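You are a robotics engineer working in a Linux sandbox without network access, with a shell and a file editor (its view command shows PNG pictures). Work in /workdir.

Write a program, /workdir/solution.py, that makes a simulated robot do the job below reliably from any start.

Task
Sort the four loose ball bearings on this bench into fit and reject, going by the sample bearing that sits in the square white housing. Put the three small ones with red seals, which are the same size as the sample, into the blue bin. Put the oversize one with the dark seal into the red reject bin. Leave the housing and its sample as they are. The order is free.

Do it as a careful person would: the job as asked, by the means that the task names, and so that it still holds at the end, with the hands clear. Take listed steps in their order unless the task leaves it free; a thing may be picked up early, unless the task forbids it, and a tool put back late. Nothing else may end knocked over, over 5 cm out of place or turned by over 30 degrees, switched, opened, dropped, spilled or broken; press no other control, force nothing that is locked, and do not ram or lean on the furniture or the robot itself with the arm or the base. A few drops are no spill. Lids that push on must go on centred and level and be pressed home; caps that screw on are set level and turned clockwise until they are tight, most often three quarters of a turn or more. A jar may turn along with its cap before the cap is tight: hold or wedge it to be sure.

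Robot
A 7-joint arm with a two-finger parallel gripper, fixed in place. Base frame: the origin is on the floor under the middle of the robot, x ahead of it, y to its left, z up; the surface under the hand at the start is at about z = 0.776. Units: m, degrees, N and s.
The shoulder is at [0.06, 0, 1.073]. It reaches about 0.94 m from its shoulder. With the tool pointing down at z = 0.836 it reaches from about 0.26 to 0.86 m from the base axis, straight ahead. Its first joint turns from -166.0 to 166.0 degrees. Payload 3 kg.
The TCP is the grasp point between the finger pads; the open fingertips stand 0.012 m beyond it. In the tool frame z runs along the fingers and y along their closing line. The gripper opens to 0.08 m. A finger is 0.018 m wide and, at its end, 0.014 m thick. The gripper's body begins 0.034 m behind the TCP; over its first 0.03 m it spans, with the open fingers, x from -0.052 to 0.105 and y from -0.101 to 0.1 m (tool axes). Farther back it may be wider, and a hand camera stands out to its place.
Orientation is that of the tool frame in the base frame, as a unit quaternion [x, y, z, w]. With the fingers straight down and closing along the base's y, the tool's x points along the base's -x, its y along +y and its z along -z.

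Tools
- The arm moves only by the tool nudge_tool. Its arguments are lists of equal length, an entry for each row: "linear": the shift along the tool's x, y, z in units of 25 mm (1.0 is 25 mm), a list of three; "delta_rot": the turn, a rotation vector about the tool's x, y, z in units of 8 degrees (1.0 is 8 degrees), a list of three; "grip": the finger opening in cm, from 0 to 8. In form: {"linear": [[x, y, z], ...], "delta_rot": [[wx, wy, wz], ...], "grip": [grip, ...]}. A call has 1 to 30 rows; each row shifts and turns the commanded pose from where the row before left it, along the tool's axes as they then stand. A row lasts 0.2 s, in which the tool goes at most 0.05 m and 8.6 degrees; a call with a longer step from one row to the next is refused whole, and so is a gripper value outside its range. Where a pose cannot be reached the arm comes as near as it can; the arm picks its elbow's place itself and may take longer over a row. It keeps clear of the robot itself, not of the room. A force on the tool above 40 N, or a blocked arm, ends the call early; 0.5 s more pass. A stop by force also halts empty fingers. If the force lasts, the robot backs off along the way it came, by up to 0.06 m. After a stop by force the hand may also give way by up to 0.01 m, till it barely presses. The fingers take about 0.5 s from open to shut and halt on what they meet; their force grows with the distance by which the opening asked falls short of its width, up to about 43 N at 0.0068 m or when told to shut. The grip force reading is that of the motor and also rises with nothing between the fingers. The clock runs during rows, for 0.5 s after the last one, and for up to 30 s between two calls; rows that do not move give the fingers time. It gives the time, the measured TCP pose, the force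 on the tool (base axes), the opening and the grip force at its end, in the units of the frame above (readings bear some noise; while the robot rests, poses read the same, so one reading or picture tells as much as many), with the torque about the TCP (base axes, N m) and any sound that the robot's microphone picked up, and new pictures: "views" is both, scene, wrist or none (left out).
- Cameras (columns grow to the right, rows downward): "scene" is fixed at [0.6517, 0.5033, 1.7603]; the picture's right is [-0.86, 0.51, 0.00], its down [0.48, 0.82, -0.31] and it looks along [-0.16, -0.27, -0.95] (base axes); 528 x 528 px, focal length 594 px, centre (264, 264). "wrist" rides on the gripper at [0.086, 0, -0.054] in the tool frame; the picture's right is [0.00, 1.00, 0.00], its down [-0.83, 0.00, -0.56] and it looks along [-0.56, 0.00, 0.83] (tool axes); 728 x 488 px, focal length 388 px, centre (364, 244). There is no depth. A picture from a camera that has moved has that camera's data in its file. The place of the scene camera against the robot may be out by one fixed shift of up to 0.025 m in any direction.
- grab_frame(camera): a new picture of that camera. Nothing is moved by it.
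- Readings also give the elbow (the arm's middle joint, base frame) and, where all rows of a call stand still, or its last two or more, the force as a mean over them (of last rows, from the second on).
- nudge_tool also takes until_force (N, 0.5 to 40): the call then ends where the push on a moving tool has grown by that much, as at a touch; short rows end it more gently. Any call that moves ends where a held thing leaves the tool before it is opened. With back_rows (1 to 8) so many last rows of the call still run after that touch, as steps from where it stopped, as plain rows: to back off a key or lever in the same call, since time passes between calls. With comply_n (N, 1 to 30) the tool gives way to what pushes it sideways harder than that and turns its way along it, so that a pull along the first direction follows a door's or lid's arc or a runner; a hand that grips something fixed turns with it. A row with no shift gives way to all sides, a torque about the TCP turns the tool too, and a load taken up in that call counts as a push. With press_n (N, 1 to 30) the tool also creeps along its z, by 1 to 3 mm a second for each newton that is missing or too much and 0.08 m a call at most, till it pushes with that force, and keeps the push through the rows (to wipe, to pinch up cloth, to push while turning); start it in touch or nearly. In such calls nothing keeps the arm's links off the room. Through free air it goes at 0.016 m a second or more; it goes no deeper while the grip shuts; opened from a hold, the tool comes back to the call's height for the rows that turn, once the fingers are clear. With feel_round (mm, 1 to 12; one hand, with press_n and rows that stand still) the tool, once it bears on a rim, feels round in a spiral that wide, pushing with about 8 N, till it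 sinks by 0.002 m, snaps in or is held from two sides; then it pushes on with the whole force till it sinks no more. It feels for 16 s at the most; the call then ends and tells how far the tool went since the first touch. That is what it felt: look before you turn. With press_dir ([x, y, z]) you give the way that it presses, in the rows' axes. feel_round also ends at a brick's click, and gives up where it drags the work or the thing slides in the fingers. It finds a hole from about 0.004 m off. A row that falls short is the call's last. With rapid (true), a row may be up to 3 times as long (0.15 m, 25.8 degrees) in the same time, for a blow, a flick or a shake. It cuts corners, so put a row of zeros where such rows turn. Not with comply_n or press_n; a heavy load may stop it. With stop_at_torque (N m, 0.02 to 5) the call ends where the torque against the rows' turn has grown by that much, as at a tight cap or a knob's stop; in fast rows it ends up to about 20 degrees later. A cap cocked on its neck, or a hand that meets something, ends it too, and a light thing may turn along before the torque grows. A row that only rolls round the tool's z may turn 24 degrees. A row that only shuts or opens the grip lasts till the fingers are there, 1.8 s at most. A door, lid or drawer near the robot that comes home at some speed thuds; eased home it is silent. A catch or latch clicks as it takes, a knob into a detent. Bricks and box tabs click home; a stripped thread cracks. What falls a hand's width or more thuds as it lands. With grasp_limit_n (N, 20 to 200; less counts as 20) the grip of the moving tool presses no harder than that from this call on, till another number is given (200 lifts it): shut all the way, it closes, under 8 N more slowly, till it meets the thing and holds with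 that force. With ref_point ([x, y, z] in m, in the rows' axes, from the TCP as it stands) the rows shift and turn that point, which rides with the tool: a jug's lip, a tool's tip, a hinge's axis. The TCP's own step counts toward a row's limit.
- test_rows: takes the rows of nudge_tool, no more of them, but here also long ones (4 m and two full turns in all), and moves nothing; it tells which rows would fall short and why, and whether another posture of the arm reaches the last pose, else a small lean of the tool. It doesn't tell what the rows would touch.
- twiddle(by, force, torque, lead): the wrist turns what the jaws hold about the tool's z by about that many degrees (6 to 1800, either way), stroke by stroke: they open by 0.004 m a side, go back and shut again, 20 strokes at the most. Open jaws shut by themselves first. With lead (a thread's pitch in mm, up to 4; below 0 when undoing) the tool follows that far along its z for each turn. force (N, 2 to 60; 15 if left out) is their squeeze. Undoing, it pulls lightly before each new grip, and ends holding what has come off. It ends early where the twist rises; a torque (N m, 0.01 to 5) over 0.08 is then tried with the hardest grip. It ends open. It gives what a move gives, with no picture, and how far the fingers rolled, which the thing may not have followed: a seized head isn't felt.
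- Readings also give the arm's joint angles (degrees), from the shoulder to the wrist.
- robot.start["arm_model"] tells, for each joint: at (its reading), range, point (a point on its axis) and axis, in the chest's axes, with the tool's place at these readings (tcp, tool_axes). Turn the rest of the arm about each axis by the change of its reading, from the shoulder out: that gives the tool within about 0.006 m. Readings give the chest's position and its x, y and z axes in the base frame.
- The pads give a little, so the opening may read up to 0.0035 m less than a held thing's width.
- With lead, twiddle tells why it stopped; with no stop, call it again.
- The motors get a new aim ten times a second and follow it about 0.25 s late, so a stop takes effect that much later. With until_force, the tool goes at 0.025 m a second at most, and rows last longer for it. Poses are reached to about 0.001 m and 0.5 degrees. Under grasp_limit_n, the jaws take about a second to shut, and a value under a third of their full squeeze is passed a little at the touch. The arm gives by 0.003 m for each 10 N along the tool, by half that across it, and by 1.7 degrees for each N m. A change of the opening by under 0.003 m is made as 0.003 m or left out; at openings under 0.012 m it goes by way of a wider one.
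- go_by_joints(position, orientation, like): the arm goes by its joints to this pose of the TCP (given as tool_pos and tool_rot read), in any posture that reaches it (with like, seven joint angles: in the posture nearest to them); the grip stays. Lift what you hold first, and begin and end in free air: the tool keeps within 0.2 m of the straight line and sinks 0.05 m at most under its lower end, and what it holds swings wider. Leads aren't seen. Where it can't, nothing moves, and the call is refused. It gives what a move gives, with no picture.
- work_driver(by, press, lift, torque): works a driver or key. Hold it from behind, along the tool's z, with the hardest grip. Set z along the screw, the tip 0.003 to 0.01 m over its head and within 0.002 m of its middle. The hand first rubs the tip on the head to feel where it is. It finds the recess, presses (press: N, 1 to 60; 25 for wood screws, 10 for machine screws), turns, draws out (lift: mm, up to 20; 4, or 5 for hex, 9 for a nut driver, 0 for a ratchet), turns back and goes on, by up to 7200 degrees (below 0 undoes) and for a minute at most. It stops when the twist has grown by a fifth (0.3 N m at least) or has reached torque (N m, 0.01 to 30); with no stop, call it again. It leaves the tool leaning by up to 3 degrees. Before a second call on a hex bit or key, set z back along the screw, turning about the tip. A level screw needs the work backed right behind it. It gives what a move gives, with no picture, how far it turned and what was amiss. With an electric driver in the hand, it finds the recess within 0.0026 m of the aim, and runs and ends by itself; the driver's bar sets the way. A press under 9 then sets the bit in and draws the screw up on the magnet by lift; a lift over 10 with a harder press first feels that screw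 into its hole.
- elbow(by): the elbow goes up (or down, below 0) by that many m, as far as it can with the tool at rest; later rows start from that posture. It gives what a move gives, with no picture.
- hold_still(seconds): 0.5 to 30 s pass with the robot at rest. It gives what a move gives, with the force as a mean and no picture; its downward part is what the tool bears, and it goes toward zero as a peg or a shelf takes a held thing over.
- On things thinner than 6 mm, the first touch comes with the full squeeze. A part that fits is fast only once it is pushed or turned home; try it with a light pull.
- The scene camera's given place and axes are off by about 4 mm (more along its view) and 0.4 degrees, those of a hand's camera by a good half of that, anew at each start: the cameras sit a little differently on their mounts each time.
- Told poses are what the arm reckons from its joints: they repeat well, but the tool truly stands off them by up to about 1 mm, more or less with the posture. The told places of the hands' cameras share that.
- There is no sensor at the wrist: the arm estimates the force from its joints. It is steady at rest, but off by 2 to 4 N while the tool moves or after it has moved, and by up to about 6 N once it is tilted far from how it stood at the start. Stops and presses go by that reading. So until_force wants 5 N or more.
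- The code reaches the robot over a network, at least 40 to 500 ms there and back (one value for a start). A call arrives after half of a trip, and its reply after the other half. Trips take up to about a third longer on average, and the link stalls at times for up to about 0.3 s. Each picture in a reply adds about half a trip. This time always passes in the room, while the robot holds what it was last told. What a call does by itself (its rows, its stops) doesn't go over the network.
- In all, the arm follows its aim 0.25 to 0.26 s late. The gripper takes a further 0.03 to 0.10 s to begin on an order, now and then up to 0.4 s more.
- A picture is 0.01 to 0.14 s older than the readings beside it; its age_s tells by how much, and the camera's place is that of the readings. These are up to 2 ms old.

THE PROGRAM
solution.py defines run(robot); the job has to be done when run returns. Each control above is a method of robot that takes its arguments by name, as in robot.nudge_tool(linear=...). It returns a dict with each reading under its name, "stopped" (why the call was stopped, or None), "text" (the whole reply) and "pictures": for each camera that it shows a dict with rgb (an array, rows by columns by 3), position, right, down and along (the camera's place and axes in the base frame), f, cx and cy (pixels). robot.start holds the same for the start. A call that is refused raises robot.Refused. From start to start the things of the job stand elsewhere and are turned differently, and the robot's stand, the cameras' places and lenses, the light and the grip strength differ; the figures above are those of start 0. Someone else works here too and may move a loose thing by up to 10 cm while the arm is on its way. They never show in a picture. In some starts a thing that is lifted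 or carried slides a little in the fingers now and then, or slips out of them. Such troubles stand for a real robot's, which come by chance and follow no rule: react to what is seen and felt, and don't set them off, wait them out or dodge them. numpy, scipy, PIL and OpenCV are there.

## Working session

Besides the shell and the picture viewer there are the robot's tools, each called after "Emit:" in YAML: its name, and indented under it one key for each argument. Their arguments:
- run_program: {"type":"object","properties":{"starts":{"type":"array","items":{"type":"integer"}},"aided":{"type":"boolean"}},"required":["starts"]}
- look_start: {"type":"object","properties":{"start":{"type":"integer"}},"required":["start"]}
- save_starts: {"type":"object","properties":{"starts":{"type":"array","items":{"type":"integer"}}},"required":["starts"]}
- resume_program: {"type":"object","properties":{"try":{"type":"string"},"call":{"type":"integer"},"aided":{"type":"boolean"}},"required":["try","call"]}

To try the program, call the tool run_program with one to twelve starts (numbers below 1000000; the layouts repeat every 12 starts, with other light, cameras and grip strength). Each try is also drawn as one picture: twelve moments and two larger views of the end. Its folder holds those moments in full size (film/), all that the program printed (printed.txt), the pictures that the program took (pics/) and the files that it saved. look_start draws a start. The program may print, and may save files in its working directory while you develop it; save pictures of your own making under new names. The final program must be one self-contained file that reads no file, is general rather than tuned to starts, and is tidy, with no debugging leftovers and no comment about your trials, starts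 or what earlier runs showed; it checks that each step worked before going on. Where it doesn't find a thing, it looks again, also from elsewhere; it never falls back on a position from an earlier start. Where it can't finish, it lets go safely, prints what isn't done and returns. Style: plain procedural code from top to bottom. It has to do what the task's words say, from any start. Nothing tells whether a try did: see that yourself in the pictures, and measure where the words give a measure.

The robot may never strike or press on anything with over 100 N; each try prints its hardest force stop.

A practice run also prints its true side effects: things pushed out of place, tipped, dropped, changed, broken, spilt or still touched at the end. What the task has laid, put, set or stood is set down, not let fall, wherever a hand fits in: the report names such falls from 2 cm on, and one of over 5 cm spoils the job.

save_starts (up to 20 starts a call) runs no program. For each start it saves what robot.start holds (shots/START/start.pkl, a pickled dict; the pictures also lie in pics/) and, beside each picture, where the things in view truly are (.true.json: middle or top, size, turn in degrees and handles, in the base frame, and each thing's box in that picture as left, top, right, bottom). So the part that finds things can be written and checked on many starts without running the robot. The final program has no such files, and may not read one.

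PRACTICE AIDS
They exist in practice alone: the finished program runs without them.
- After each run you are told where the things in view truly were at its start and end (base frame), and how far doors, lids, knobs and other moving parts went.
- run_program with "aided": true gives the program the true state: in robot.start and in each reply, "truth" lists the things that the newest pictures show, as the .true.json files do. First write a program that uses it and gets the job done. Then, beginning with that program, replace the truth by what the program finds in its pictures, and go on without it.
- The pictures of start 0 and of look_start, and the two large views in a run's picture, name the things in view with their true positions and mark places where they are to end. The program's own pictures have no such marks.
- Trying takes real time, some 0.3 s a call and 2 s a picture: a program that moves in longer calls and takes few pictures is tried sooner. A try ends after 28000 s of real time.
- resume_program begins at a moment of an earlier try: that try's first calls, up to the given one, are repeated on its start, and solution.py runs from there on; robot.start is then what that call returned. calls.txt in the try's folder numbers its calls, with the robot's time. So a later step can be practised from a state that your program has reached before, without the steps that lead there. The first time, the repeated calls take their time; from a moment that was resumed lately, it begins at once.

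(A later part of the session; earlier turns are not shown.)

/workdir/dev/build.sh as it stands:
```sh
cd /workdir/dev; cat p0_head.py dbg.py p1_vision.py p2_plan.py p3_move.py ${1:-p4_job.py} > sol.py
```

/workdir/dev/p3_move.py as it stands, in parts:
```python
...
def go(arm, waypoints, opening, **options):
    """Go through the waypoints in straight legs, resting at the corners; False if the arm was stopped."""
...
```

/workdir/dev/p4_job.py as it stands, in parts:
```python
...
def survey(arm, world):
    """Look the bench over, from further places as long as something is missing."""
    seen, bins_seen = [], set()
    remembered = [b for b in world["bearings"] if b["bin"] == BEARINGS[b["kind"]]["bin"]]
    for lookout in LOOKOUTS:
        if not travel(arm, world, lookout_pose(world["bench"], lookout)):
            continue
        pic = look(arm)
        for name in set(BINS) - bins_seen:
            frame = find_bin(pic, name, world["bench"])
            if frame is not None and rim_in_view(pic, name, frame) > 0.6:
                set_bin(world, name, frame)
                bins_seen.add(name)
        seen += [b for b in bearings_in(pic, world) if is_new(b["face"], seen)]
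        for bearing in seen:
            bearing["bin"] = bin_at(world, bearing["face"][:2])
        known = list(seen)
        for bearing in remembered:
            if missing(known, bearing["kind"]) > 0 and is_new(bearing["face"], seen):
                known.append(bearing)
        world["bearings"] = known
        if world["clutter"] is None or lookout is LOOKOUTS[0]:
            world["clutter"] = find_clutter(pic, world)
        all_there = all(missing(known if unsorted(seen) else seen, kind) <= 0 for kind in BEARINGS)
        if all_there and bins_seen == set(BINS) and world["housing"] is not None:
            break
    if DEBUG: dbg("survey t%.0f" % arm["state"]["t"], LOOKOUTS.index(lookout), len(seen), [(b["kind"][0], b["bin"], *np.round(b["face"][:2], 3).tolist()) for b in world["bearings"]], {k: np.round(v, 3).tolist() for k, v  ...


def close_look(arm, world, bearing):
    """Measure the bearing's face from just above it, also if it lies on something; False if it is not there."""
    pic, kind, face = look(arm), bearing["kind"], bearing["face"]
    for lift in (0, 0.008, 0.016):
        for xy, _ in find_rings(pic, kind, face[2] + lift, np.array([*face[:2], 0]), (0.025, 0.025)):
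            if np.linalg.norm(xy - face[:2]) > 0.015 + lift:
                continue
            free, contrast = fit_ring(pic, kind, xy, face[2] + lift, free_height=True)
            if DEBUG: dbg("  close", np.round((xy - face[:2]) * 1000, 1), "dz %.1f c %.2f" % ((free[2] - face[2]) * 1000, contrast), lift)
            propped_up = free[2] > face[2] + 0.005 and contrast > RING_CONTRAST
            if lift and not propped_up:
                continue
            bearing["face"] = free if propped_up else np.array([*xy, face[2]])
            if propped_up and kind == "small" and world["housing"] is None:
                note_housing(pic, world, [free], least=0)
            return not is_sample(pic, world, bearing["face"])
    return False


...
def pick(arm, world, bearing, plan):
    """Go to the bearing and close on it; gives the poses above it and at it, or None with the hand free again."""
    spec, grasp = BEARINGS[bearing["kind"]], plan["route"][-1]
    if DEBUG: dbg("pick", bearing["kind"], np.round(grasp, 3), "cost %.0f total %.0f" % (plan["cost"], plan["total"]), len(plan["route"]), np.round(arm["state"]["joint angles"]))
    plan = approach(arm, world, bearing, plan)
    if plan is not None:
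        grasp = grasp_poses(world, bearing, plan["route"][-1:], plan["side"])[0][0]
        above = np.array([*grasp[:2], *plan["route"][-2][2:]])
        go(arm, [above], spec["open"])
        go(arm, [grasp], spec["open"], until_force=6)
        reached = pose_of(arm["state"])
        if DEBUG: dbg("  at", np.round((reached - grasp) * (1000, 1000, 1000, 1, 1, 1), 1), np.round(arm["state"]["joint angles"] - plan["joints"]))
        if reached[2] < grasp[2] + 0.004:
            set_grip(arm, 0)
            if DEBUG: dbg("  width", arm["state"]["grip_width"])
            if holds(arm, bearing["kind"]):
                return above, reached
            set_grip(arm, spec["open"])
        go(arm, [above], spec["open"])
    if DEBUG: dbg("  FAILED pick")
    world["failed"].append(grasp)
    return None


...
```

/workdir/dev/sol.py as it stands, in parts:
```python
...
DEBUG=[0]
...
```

Emit:
run_program:
  starts: [8,7,10,3,5]

```text
start 8: the program ran to its end; ended at 317 s after 123 calls; force stops 0; side effects: none; picture: runs/014_start8/film.png
truly, at the start (base frame, m): small ball bearing middle [0.483, 0.44, 0.783], turned -37.0 degrees; parts bin middle [0.263, 0.353, 0.81], turned 101.0 degrees; large ball bearing middle [0.546, 0.652, 0.784], turned 77.0 degrees; reject bin middle [0.414, 0.152, 0.806], turned -160.0 degrees; small ball bearing middle [0.334, 0.69, 0.783], turned -49.0 degrees; small ball bearing middle [0.393, 0.595, 0.783], turned -95.0 degrees; second bench rear tapping arm power switch middle [0.116, 0.61, 1.19], turned to 0.0 degrees (shut 0.0, open 90.0); first housing bearing middle [0.226, 0.551, 0.805], slid to 0.0 (shut 0.0, open 0.012); bearing housing middle [0.226, 0.551, 0.788], turned 45.0 degrees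; second bench rear tapping arm housing middle [0.154, 0.761, 1.095], turned to 0.0 degrees (shut -110.0, open 110.0)
truly, at the end (base frame, m): small ball bearing middle [0.231, 0.324, 0.786], turned -176.0 degrees; parts bin middle [0.263, 0.354, 0.81], turned 101.0 degrees; large ball bearing middle [0.408, 0.167, 0.787], turned 130.0 degrees; reject bin middle [0.414, 0.152, 0.806], turned -160.0 degrees; small ball bearing middle [0.233, 0.377, 0.786], turned -119.0 degrees; small ball bearing middle [0.29, 0.347, 0.786], turned -54.0 degrees; second bench front tapping arm elbow middle [0.613, 0.551, 1.24], turned to -0.0 degrees (shut -77.0, open 223.0); second bench front tapping arm housing middle [0.602, 0.259, 1.095], turned to 0.0 degrees (shut -110.0, open 110.0); second bench rear tapping arm power switch middle [0.116, 0.61, 1.19], turned to 0.0 degrees (shut 0.0, open 90.0); second bench front tapping arm power switch middle [0.6, 0.104, 1.19], turned to 0.0 degrees (shut 0.0, open 90.0)
truly, parts that move: second bench rear tapping arm power switch turns from 0 (shut) to 90 (open) degrees: 0 at the start, 0 to 0 on the way, 0 at the end; first housing bearing slides from 0 (shut) to 12 (open) mm: 0 at the start, 0 to 0 on the way, 0 at the end; second bench rear tapping arm housing turns from -110 (shut) to 110 (open) degrees: 0 at the start, 0 to 0 on the way, 0 at the end; second bench front tapping arm elbow turns from -77 (shut) to 223 (open) degrees: -0 at the start, -0 to -0 on the way, -0 at the end; second bench front tapping arm housing turns from -110 (shut) to 110 (open) degrees: 0 at the start, 0 to 0 on the way, 0 at the end; second bench front tapping arm power switch turns from 0 (shut) to 90 (open) degrees: 0 at the start, 0 to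 0 on the way, 0 at the end; second bench right drawer slides from 0 (shut) to 380 (open) mm: 0 at the start, 0 to 0 on the way, 0 at the end; second bench right door latch turns from 0 (shut) to 90 (open) degrees: 0 at the start, 0 to 0 on the way, 0 at the end
staged at t 48.4
Done: 3 of 3 small in the blue bin.
Done: 1 of 1 large in the red bin.

start 7: the program ran to its end; ended at 270 s after 101 calls; force stops 0; side effects: none; picture: runs/014_start7/film.png
truly, at the start (base frame, m): small ball bearing middle [0.484, 0.462, 0.783], turned -117.0 degrees; parts bin middle [0.315, 0.302, 0.81], turned 160.0 degrees; large ball bearing middle [0.507, 0.647, 0.784], turned 110.0 degrees; reject bin middle [0.473, 0.114, 0.806], turned -126.0 degrees; small ball bearing middle [0.346, 0.691, 0.783], turned 105.0 degrees; small ball bearing middle [0.404, 0.575, 0.783], turned -2.0 degrees; second bench front tapping arm power switch middle [0.6, 0.104, 1.19], turned to 0.0 degrees (shut 0.0, open 90.0); second bench front tapping arm housing middle [0.602, 0.259, 1.095], turned to 0.0 degrees (shut -110.0, open 110.0)
truly, at the end (base frame, m): small ball bearing middle [0.274, 0.276, 0.786], turned 0.0 degrees; parts bin middle [0.315, 0.302, 0.81], turned 160.0 degrees; large ball bearing middle [0.486, 0.1, 0.787], turned 130.0 degrees; reject bin middle [0.473, 0.114, 0.806], turned -126.0 degrees; small ball bearing middle [0.328, 0.254, 0.786], turned -175.0 degrees; small ball bearing middle [0.327, 0.328, 0.786], turned 146.0 degrees; second bench front tapping arm elbow middle [0.613, 0.551, 1.24], turned to -0.0 degrees (shut -77.0, open 223.0); second bench front tapping arm housing middle [0.602, 0.259, 1.095], turned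 to 0.0 degrees (shut -110.0, open 110.0); second bench rear tapping arm power switch middle [0.116, 0.61, 1.19], turned to 0.0 degrees (shut 0.0, open 90.0); second bench front tapping arm power switch middle [0.6, 0.104, 1.19], turned to 0.0 degrees (shut 0.0, open 90.0)
truly, parts that move: second bench front tapping arm power switch turns from 0 (shut) to 90 (open) degrees: 0 at the start, 0 to 0 on the way, 0 at the end; second bench front tapping arm housing turns from -110 (shut) to 110 (open) degrees: 0 at the start, 0 to 0 on the way, 0 at the end; second bench front tapping arm elbow turns from -77 (shut) to 223 (open) degrees: -0 at the start, -0 to -0 on the way, -0 at the end; second bench rear tapping arm power switch turns from 0 (shut) to 90 (open) degrees: 0 at the start, 0 to 0 on the way, 0 at the end; first housing bearing slides from 0 (shut) to 12 (open) mm: 0 at the start, 0 to 0 on the way, 0 at the end; second bench rear tapping arm housing turns from -110 (shut) to 110 (open) degrees: 0 at the start, 0 to 0 on the way, 0 at the end
staged at t 78.8
Done: 3 of 3 small in the blue bin.
Done: 1 of 1 large in the red bin.

start 10: the program ran to its end; ended at 228 s after 95 calls; force stops 0; side effects: none; picture: runs/014_start10/film.png
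truly, at the start (base frame, m): small ball bearing middle [0.521, 0.407, 0.783], turned 150.0 degrees; parts bin middle [0.306, 0.269, 0.81], turned -124.0 degrees; large ball bearing middle [0.571, 0.543, 0.784], turned 79.0 degrees; reject bin middle [0.569, 0.15, 0.806], turned 136.0 degrees; small ball bearing middle [0.553, 0.684, 0.783], turned -4.0 degrees; small ball bearing middle [0.448, 0.52, 0.783], turned -86.0 degrees; second bench front tapping arm housing middle [0.638, 0.224, 1.095], turned to 0.0 degrees (shut -110.0, open 110.0); second bench front tapping arm power switch middle [0.635, 0.069, 1.19], turned to 0.0 degrees (shut 0.0, open 90.0); second bench front tapping arm elbow middle [0.648, 0.515, 1.24], turned to -0.0 degrees (shut -77.0, open 223.0); second bench rear tapping arm power switch middle [0.152, 0.575, 1.19], turned to 0.0 degrees (shut 0.0, open 90.0); first housing bearing middle [0.262, 0.516, 0.805], slid to 0.0 (shut 0.0, open 0.012); second bench front tapping arm gas spring rod middle [0.747, 0.486, 1.285], turned to -0.0 degrees (shut -80.0, open 80.0); bearing housing middle [0.262, 0.516, 0.788], turned 45.0 degrees
truly, at the end (base frame, m): small ball bearing middle [0.284, 0.284, 0.786], turned -176.0 degrees; parts bin middle [0.306, 0.269, 0.81], turned -124.0 degrees; large ball bearing middle [0.577, 0.156, 0.787], turned 79.0 degrees; reject bin middle [0.569, 0.15, 0.806], turned 136.0 degrees; small ball bearing middle [0.32, 0.224, 0.786], turned -10.0 degrees; small ball bearing middle [0.355, 0.273, 0.786], turned -42.0 degrees; second bench front tapping arm elbow middle [0.648, 0.515, 1.24], turned to -0.0 degrees (shut -77.0, open 223.0); second bench front tapping arm housing middle [0.638, 0.224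, 1.095], turned to 0.0 degrees (shut -110.0, open 110.0); second bench rear tapping arm power switch middle [0.152, 0.575, 1.19], turned to 0.0 degrees (shut 0.0, open 90.0); second bench front tapping arm gas spring rod middle [0.747, 0.486, 1.285], turned to -0.0 degrees (shut -80.0, open 80.0); second bench front tapping arm power switch middle [0.635, 0.069, 1.19], turned to 0.0 degrees (shut 0.0, open 90.0)
truly, parts that move: second bench front tapping arm housing turns from -110 (shut) to 110 (open) degrees: 0 at the start, 0 to 0 on the way, 0 at the end; second bench front tapping arm power switch turns from 0 (shut) to 90 (open) degrees: 0 at the start, 0 to 0 on the way, 0 at the end; second bench front tapping arm elbow turns from -77 (shut) to 223 (open) degrees: -0 at the start, -0 to -0 on the way, -0 at the end; second bench rear tapping arm power switch turns from 0 (shut) to 90 (open) degrees: 0 at the start, 0 to 0 on the way, 0 at the end; first housing bearing slides from 0 (shut) to 12 (open) mm: 0 at the start, 0 to 0 on the way, 0 at the end; second bench front tapping arm gas spring rod turns from -80 (shut) to 80 (open) degrees: -0 at the start, -0 to -0 on the way, -0 at the end; second bench rear tapping arm housing turns from -110 (shut) to 110 (open) degrees: 0 at the start, 0 to 0 on the way, 0 at the end; second bench right drawer slides from 0 (shut) to 380 (open) mm: 0 at the start, 0 to 0 on the way, 0 at the end
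staged at t 40.7
Done: 3 of 3 small in the blue bin.
Done: 1 of 1 large in the red bin.

start 3: the program ran to its end; ended at 186 s after 76 calls; force stops 0; side effects: none; picture: runs/014_start3/film.png
truly, at the start (base frame, m): small ball bearing middle [0.327, 0.62, 0.783], turned -34.0 degrees; parts bin middle [0.111, 0.436, 0.81], turned -18.0 degrees; large ball bearing middle [0.375, 0.715, 0.784], turned 2.0 degrees; reject bin middle [0.278, 0.223, 0.806], turned 135.0 degrees; small ball bearing middle [0.331, 0.833, 0.783], turned -14.0 degrees; small ball bearing middle [0.274, 0.68, 0.783], turned 167.0 degrees; second bench front tapping arm power switch middle [0.458, 0.175, 1.19], turned to 0.0 degrees (shut 0.0, open 90.0); second bench front tapping arm housing middle [0.461, 0.33, 1.095], turned to 0.0 degrees (shut -110.0, open 110.0)
truly, at the end (base frame, m): small ball bearing middle [0.174, 0.469, 0.786], turned -177.0 degrees; parts bin middle [0.114, 0.436, 0.81], turned -19.0 degrees; large ball bearing middle [0.265, 0.213, 0.787], turned 178.0 degrees; reject bin middle [0.278, 0.223, 0.806], turned 135.0 degrees; small ball bearing middle [0.136, 0.412, 0.786], turned -78.0 degrees; small ball bearing middle [0.094, 0.468, 0.786], turned 112.0 degrees; second bench front tapping arm elbow middle [0.472, 0.622, 1.24], turned to -0.0 degrees (shut -77.0, open 223.0); second bench front tapping arm housing middle [0.461, 0.33, 1.095], turned to 0.0 degrees (shut -110.0, open 110.0); second bench rear tapping arm power switch middle [-0.025, 0.681, 1.19], turned to 0.0 degrees (shut 0.0, open 90.0); second bench front tapping arm gas spring rod middle [0.57, 0.592, 1.285], turned to -0.0 degrees (shut -80.0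, open 80.0); second bench front tapping arm power switch middle [0.458, 0.175, 1.19], turned to 0.0 degrees (shut 0.0, open 90.0)
truly, parts that move: second bench front tapping arm power switch turns from 0 (shut) to 90 (open) degrees: 0 at the start, 0 to 0 on the way, 0 at the end; second bench front tapping arm housing turns from -110 (shut) to 110 (open) degrees: 0 at the start, 0 to 0 on the way, 0 at the end; second bench front tapping arm elbow turns from -77 (shut) to 223 (open) degrees: -0 at the start, -0 to -0 on the way, -0 at the end; second bench rear tapping arm power switch turns from 0 (shut) to 90 (open) degrees: 0 at the start, 0 to 0 on the way, 0 at the end; second bench front tapping arm gas spring rod turns from -80 (shut) to 80 (open) degrees: -0 at the start, -0 to -0 on the way, -0 at the end; first housing bearing slides from 0 (shut) to 12 (open) mm: 0 at the start, 0 to 0 on the way, 0 at the end; second bench rear tapping arm housing turns from -110 (shut) to 110 (open) degrees: 0 at the start, 0 to 0 on the way, 0 at the end; second bench right drawer slides from 0 (shut) to 380 (open) mm: 0 at the start, 0 to 0 on the way, 0 at the end
staged at t 39.5
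Done: 3 of 3 small in the blue bin.
Done: 1 of 1 large in the red bin.

start 5: the program ran to its end; ended at 240 s after 85 calls; force stops 0; side effects: none; picture: runs/014_start5/film.png
truly, at the start (base frame, m): small ball bearing middle [0.499, 0.479, 0.783], turned 70.0 degrees; parts bin middle [0.313, 0.334, 0.81], turned -158.0 degrees; large ball bearing middle [0.578, 0.619, 0.784], turned -140.0 degrees; reject bin middle [0.453, 0.124, 0.806], turned 4.0 degrees; small ball bearing middle [0.407, 0.689, 0.783], turned 163.0 degrees; small ball bearing middle [0.441, 0.537, 0.783], turned 60.0 degrees; second bench front tapping arm housing middle [0.602, 0.259, 1.095], turned to 0.0 degrees (shut -110.0, open 110.0); second bench front tapping arm elbow middle [0.613, 0.551, 1.24], turned to -0.0 degrees (shut -77.0, open 223.0); bearing housing middle [0.226, 0.552, 0.788], turned 45.0 degrees; second bench rear tapping arm housing middle [0.154, 0.761, 1.095], turned to 0.0 degrees (shut -110.0, open 110.0); second bench front tapping arm power switch middle [0.6, 0.104, 1.19], turned to 0.0 degrees (shut 0.0, open 90.0); shop rag middle [0.636, 0.461, 0.788], its own corners [[0.612, 0.534, 0.793], [0.702, 0.505, 0.777], [0.624, 0.408, 0.777], [0.568, 0.421, 0.777]], 36% lying open; second bench front tapping arm gas spring rod middle [0.712, 0.522, 1.285], turned to -0.0 degrees (shut -80.0, open 80.0); gas spring middle [0.289, 0.756, 0.787], turned 47.0 degrees
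truly, at the end (base frame, m): small ball bearing middle [0.322, 0.312, 0.786], turned 31.0 degrees; parts bin middle [0.313, 0.334, 0.81], turned -157.0 degrees; large ball bearing middle [0.45, 0.114, 0.787], turned 171.0 degrees; reject bin middle [0.453, 0.124, 0.806], turned 4.0 degrees; small ball bearing middle [0.327, 0.37, 0.786], turned 140.0 degrees; small ball bearing middle [0.271, 0.362, 0.786], turned 70.0 degrees; second bench front tapping arm elbow middle [0.613, 0.551, 1.24], turned to -0.0 degrees (shut -77.0, open 223.0); second bench front tapping arm housing middle [0.602, 0.259, 1.095], turned to 0.0 degrees (shut -110.0, open 110.0); second bench front tapping arm gas spring rod middle [0.712, 0.522, 1.285], turned to -0.0 degrees (shut -80.0, open 80.0); second bench front tapping arm power switch middle [0.6, 0.104, 1.19], turned to 0.0 degrees (shut 0.0, open 90.0)
truly, parts that move: second bench front tapping arm housing turns from -110 (shut) to 110 (open) degrees: 0 at the start, 0 to 0 on the way, 0 at the end; second bench front tapping arm elbow turns from -77 (shut) to 223 (open) degrees: -0 at the start, -0 to -0 on the way, -0 at the end; second bench rear tapping arm housing turns from -110 (shut) to 110 (open) degrees: 0 at the start, 0 to 0 on the way, 0 at the end; second bench front tapping arm power switch turns from 0 (shut) to 90 (open) degrees: 0 at the start, 0 to 0 on the way, 0 at the end; second bench front tapping arm gas spring rod turns from -80 (shut) to 80 (open) degrees: -0 at the start, -0 to -0 on the way, -0 at the end; first housing bearing slides from 0 (shut) to 12 (open) mm: 0 at the start, 0 to 0 on the way, 0 at the end; second bench right drawer slides from 0 (shut) to 380 (open) mm: 0 at the start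, 0 to 0 on the way, 0 at the end; second bench left drawer slides from 0 (shut) to 380 (open) mm: 0 at the start, 0 to 0 on the way, 0 at the end
staged at t 56.9
Done: 3 of 3 small in the blue bin.
Done: 1 of 1 large in the red bin.
```

```bash
cd /workdir/dev; cp sol.py ../solution.py; cd ../runs; for s in 8 7 10 3 5; do echo == $s; awk '{ if (p) print; if ($1=="STAGED") {p=1; print} }' 014_start$s/log.txt | grep -v "^survey\|^  width 0.04\|^  bin \[\|^  at \|^  lowered" | sed 's/stopped in row//; s/the force on the tool changed by as much as was asked; th/guard/; s/; the commanded pose is now t//; s/ \[[^]]*\]$//' | tr -s ' ' | cut -c1-110 | head -30; done
```

```text
== 8
STAGED stack [array([0.54250751, 0.65238306])]
pick small [ 0.394 0.601 0.791 40. 0. 0. ] cost 2 total 8 3
 close [-0.5 -4.1] dz 2.5 c 1.30 0
 width 0.0
 FAILED pick
pick small [ 0.355 0.563 0.791 40. 0. 0. ] cost 2 total 8 3
 close [ 0. -3.7] dz 2.4 c 1.33 0
 place [ 0.289 0.348 0.801 80. 0. -10. ] cost 5 fall 6 3
pick small [ 0.334 0.697 0.792 170. -10. 0. ] cost 5 total 14 3
 close [-1.5 -5.6] dz 3.6 c 1.04 0
 place [ 0.234 0.383 0.805 100. 0. 6. ] cost 8 fall 9 4
pick small [ 0.551 0.669 0.793 210. 20. 0. ] cost 10 total 21 5
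 close [-12.2 -18.6] dz 21.7 c 0.86 0.008
 replan
 close [-0.1 -0.3] dz -0.7 c 0.75 0
 place [ 0.233 0.32 0.805 90. 12. 10. ] cost 11 fall 8 3
pick large [ 0.538 0.634 0.792 160. 10. 0. ] cost 7 total 15 5
 close [-2.2 -4.6] dz 0.8 c 0.55 0
 width 0.0205
 place [ 0.423 0.146 0.805 210. 0. 0. ] cost 8 fall 9 4
== 7
STAGED lean [array([0.48277564, 0.61616815]), array([0.33375953, 0.6654006 ])]
pick small [ 0.334 0.662 0.791 240. 0. 0. ] cost 4 total 11 3
 FAILED pick
pick small [ 0.482 0.616 0.791 220. 0. 0. ] cost 9 total 16 5
 FAILED pick
pick large [ 0.508 0.674 0.793 0. -15. 0. ] cost 9 total 17 3
 close [-1.9 -1.8] dz -0.7 c 0.52 0
 width 0.0192
 place [ 0.477 0.125 0.807 20. -6. 0. ] cost 7 fall 11 3
pick small [ 0.334 0.662 0.793 50. 15. 0. ] cost 5 total 13 3
 close [ 0.4 -3.9] dz 13.8 c 1.41 0
 replan
 close [-0.2 -0.5] dz 1.3 c 1.15 0
 place [ 0.323 0.325 0.802 0. 6. 10. ] cost 7 fall 7 3
 STOP t189.2 3: guard [0.324, 0.3245, 0.8058]
pick small [ 0.347 0.692 0.791 110. 0. 0. ] cost 2 total 11 3
 close [-1.2 -1.2] dz 1.7 c 1.06 0
 place [ 0.33 0.257 0.802 190. 0. 10. ] cost 7 fall 7 3
pick small [ 0.487 0.631 0.791 10. 0. 0. ] cost 4 total 18 3
 close [-1.4 -1.4] dz 0.8 c 1.24 0
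 place [ 0.275 0.277 0.803 130. 0. 10. ] cost 12 fall 10 3
== 10
STAGED stack2 [array([0.43745163, 0.51335125])]
pick small [ 0.44 0.519 0.791 50. 0. 0. ] cost 2 total 10 3
 close [ 1.3 -3.6] dz 15.1 c 1.22 0.008
 replan
 close [0.1 0.3] dz -0.5 c 0.99 0
 place [ 0.287 0.284 0.802 60. 6. 10. ] cost 7 fall 8 3
pick small [ 0.447 0.52 0.791 50. 0. 0. ] cost 2 total 12 3
 close [ 0.4 -0.3] dz 0.5 c 1.24 0
 width 0.0
 FAILED pick
pick small [ 0.463 0.461 0.791 40. 0. 0. ] cost 2 total 12 3
 close [-0.2 -0.3] dz 0.5 c 1.16 0
 place [ 0.353 0.273 0.803 80. 0. -10. ] cost 10 fall 10 3
pick large [ 0.561 0.519 0.793 -20. -20. 0. ] cost 10 total 19 4
 close [-0.6 -0.1] dz 0.0 c 0.81 0
 width 0.0207
 place [ 0.566 0.135 0.812 -20. -18. 0. ] cost 8 fall 15 3
pick small [ 0.553 0.684 0.794 20. -25. 0. ] cost 9 total 24 4
 close [-0.6 -0.6] dz 1.0 c 1.27 0
 place [ 0.325 0.227 0.807 20. -6. -10. ] cost 15 fall 11 4
== 3
STAGED lean2 [array([0.25514984, 0.6556612 ])]
pick small [ 0.253 0.655 0.791 50. 0. 0. ] cost 2 total 8 3
 close [-0.8 -4.1] dz 12.6 c 0.87 0.008
 replan
 close [-0.1 -0. ] dz 0.2 c 0.90 0
 place [ 0.104 0.463 0.8 10. 0. 10. ] cost 5 fall 7 3
 STOP t65.2 2: the held thing left the tool [0.1045, 0.4629, 0.8407]
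pick small [ 0.273 0.68 0.791 50. 0. 0. ] cost 2 total 8 3
 close [1.3 0.2] dz 0.5 c 1.06 0
 place [ 0.094 0.466 0.8 0. 0. 10. ] cost 6 fall 7 3
pick large [ 0.365 0.69 0.792 -20. -10. 0. ] cost 4 total 22 4
 close [1.6 0.5] dz -1.4 c 0.76 0
 width 0.0204
 place [ 0.275 0.235 0.809 160. -12. 0. ] cost 18 fall 13 4
pick small [ 0.329 0.833 0.794 260. 30. 0. ] cost 16 total 27 4
 close [2.4 0.3] dz 2.7 c 0.75 0
 place [ 0.137 0.415 0.806 200. 18. 10. ] cost 10 fall 9 3
== 5
STAGED under:(0.5986,0.5526)
pick small [ 0.497 0.481 0.793 10. -20. 0. ] cost 7 total 15 3
 close [ 1.2 -1.9] dz 0.8 c 1.23 0
 place [ 0.313 0.296 0.805 10. -18. -14. ] cost 8 fall 9 3
 STOP t75.8 4: the held thing left the tool [0.4196, 0.4013, 0.8848]
pick small [ 0.426 0.42 0.791 40. 0. 0. ] cost 2 total 6 3
 close [ 1.9 -1.4] dz -0.0 c 0.74 0
 place [ 0.321 0.313 0.8 40. 0. -10. ] cost 4 fall 7 3
pick small [ 0.439 0.539 0.791 40. 0. 0. ] cost 2 total 10 3
 close [ 1.5 -2.1] dz 1.3 c 1.40 0
 place [ 0.272 0.358 0.802 50. 0. 10. ] cost 8 fall 8 3
pick small [ 0.405 0.691 0.791 50. 0. 0. ] cost 2 total 12 3
 close [ 2.2 -2.5] dz 2.2 c 0.68 0
 place [ 0.329 0.369 0.805 30. 0. 6. ] cost 10 fall 11 3
pick large [ 0.61 0.579 0.794 150. 40. 0. ] cost 30 total 51 5
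 close [ 1.3 -2.6] dz -2.4 c 0.52 0
 width 0.0214
 place [ 0.465 0.135 0.813 150. 18. 0. ] cost 13 fall 16 4
```

```bash
cd /workdir/runs; cat 009_*/log.txt 01[0-2]_*/log.txt | grep "^  close" | sed 's/.*dz //' | awk '{print $1, $3}' | python3 -c "
import sys,numpy as np
a=np.loadtxt(sys.stdin);print(len(a),np.percentile(a[:,0],[0,1,50,90,99,100]),np.percentile(a[:,1],[0,1,10,50]))"
cd ../dev; python3 - <<'E'
s=open('p4_job.py').read()
s=s.replace('''        go(arm, [above], spec["open"])
        go(arm, [grasp], spec["open"], until_force=6)
''','''        if go(arm, [above], spec["open"]):
            go(arm, [grasp], spec["open"], until_force=6)
''')
s=s.replace('free[2] > face[2] + 0.005 and','free[2] > face[2] + 0.006 and')
open('p4_job.py','w').write(s)
E
cat > final.sh <<'E'
cd /workdir/dev
python3 - <<'P'
import re
parts=[open(f).read() for f in ('p0_head.py','p1_vision.py','p2_plan.py','p3_move.py','p4_job.py')]
parts=['\n'.join(l for l in p.splitlines() if not l.strip().startswith('if DEBUG')).strip('\n') for p in parts]
s='\n\n\n'.join(parts)+'\n'
s=re.sub(r'\n{4,}','\n\n\n',s)
open('final.py','w').write(s)
P
E
sh final.sh; python3 -c "import final"; grep -n "DEBUG\|dbg\|keep(" final.py; awk 'length>120 {print FILENAME": "FNR": "length}' p0_head.py p1_vision.py p2_plan.py p3_move.py; awk 'length>120' final.py; wc -l final.py
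```

```text
160 [-2.3   -2.1    0.9    2.21   3.123  3.4  ] [0.37   0.3977 0.529  0.995 ]
p1_vision.py: 199: 122
p1_vision.py: 250: 122
p1_vision.py: 284: 121
p2_plan.py: 40: 121
p2_plan.py: 59: 121
p2_plan.py: 112: 130
p2_plan.py: 209: 124
p2_plan.py: 253: 131
p2_plan.py: 273: 126
p2_plan.py: 278: 130
p2_plan.py: 308: 121
p3_move.py: 23: 143
p3_move.py: 52: 177
                                                        yaws[:, None] + 90 * side), HOUSING_TOP) for d in (-0.002, 0.002))
        return misfit + 0.1 * np.linalg.norm(change[..., :2], axis=-1) + 0.0002 * np.abs((change[..., 2] + 90) % 180 - 90)
        open_top &= np.linalg.norm(places - bearing["face"][:2], axis=-1) > BEARINGS[bearing["kind"]]["radii"][3] + 0.012
    return np.vstack([HAND, [(a * x, b * (opening / 2 + y), z) for y, x, z in finger for a in (-1, 1) for b in (-1, 1)]])
    angles = Rotation.from_matrix(Rotation.from_quat(state["tool_rot"]).as_matrix() @ FINGERS_DOWN).as_euler("ZYX", True)
        foot, start, hose, elbow = from_frame(bench, column + turned([(0, 0), (0, -0.003), (0.35, -0.01), (0.56, -0.003)], angle))
    vias = from_frame(world["bench"], [(0.02, 0.14), (0.06, 0.04), (-0.06, 0.0), (-0.14, 0.08), (0.1, 0.2), (-0.14, -0.08)])
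    return np.where(lean[:, None], leaning, plain), np.minimum(np.where(lean, gap_leaning, gap), wrist_room(world["bench"], poses))
    poses[:, :2] = bearing["face"][:2] + turned(np.stack([lean, np.full(len(poses), side * spec["offset"])], -1), poses[:, 3])
    tips = in_base(poses, np.array([[(x, y * spec["width"] / 2, 0.012) for x in (-0.009, 0.009)] for y in (-1, 1)]).reshape(4, 3))
        plan = plan_route(world, joints, start[None], np.stack([above, poses], 1)[chosen], cost[chosen], points, bearing)
1078 final.pycat: '009_*/log.txt': No such file or directory
```

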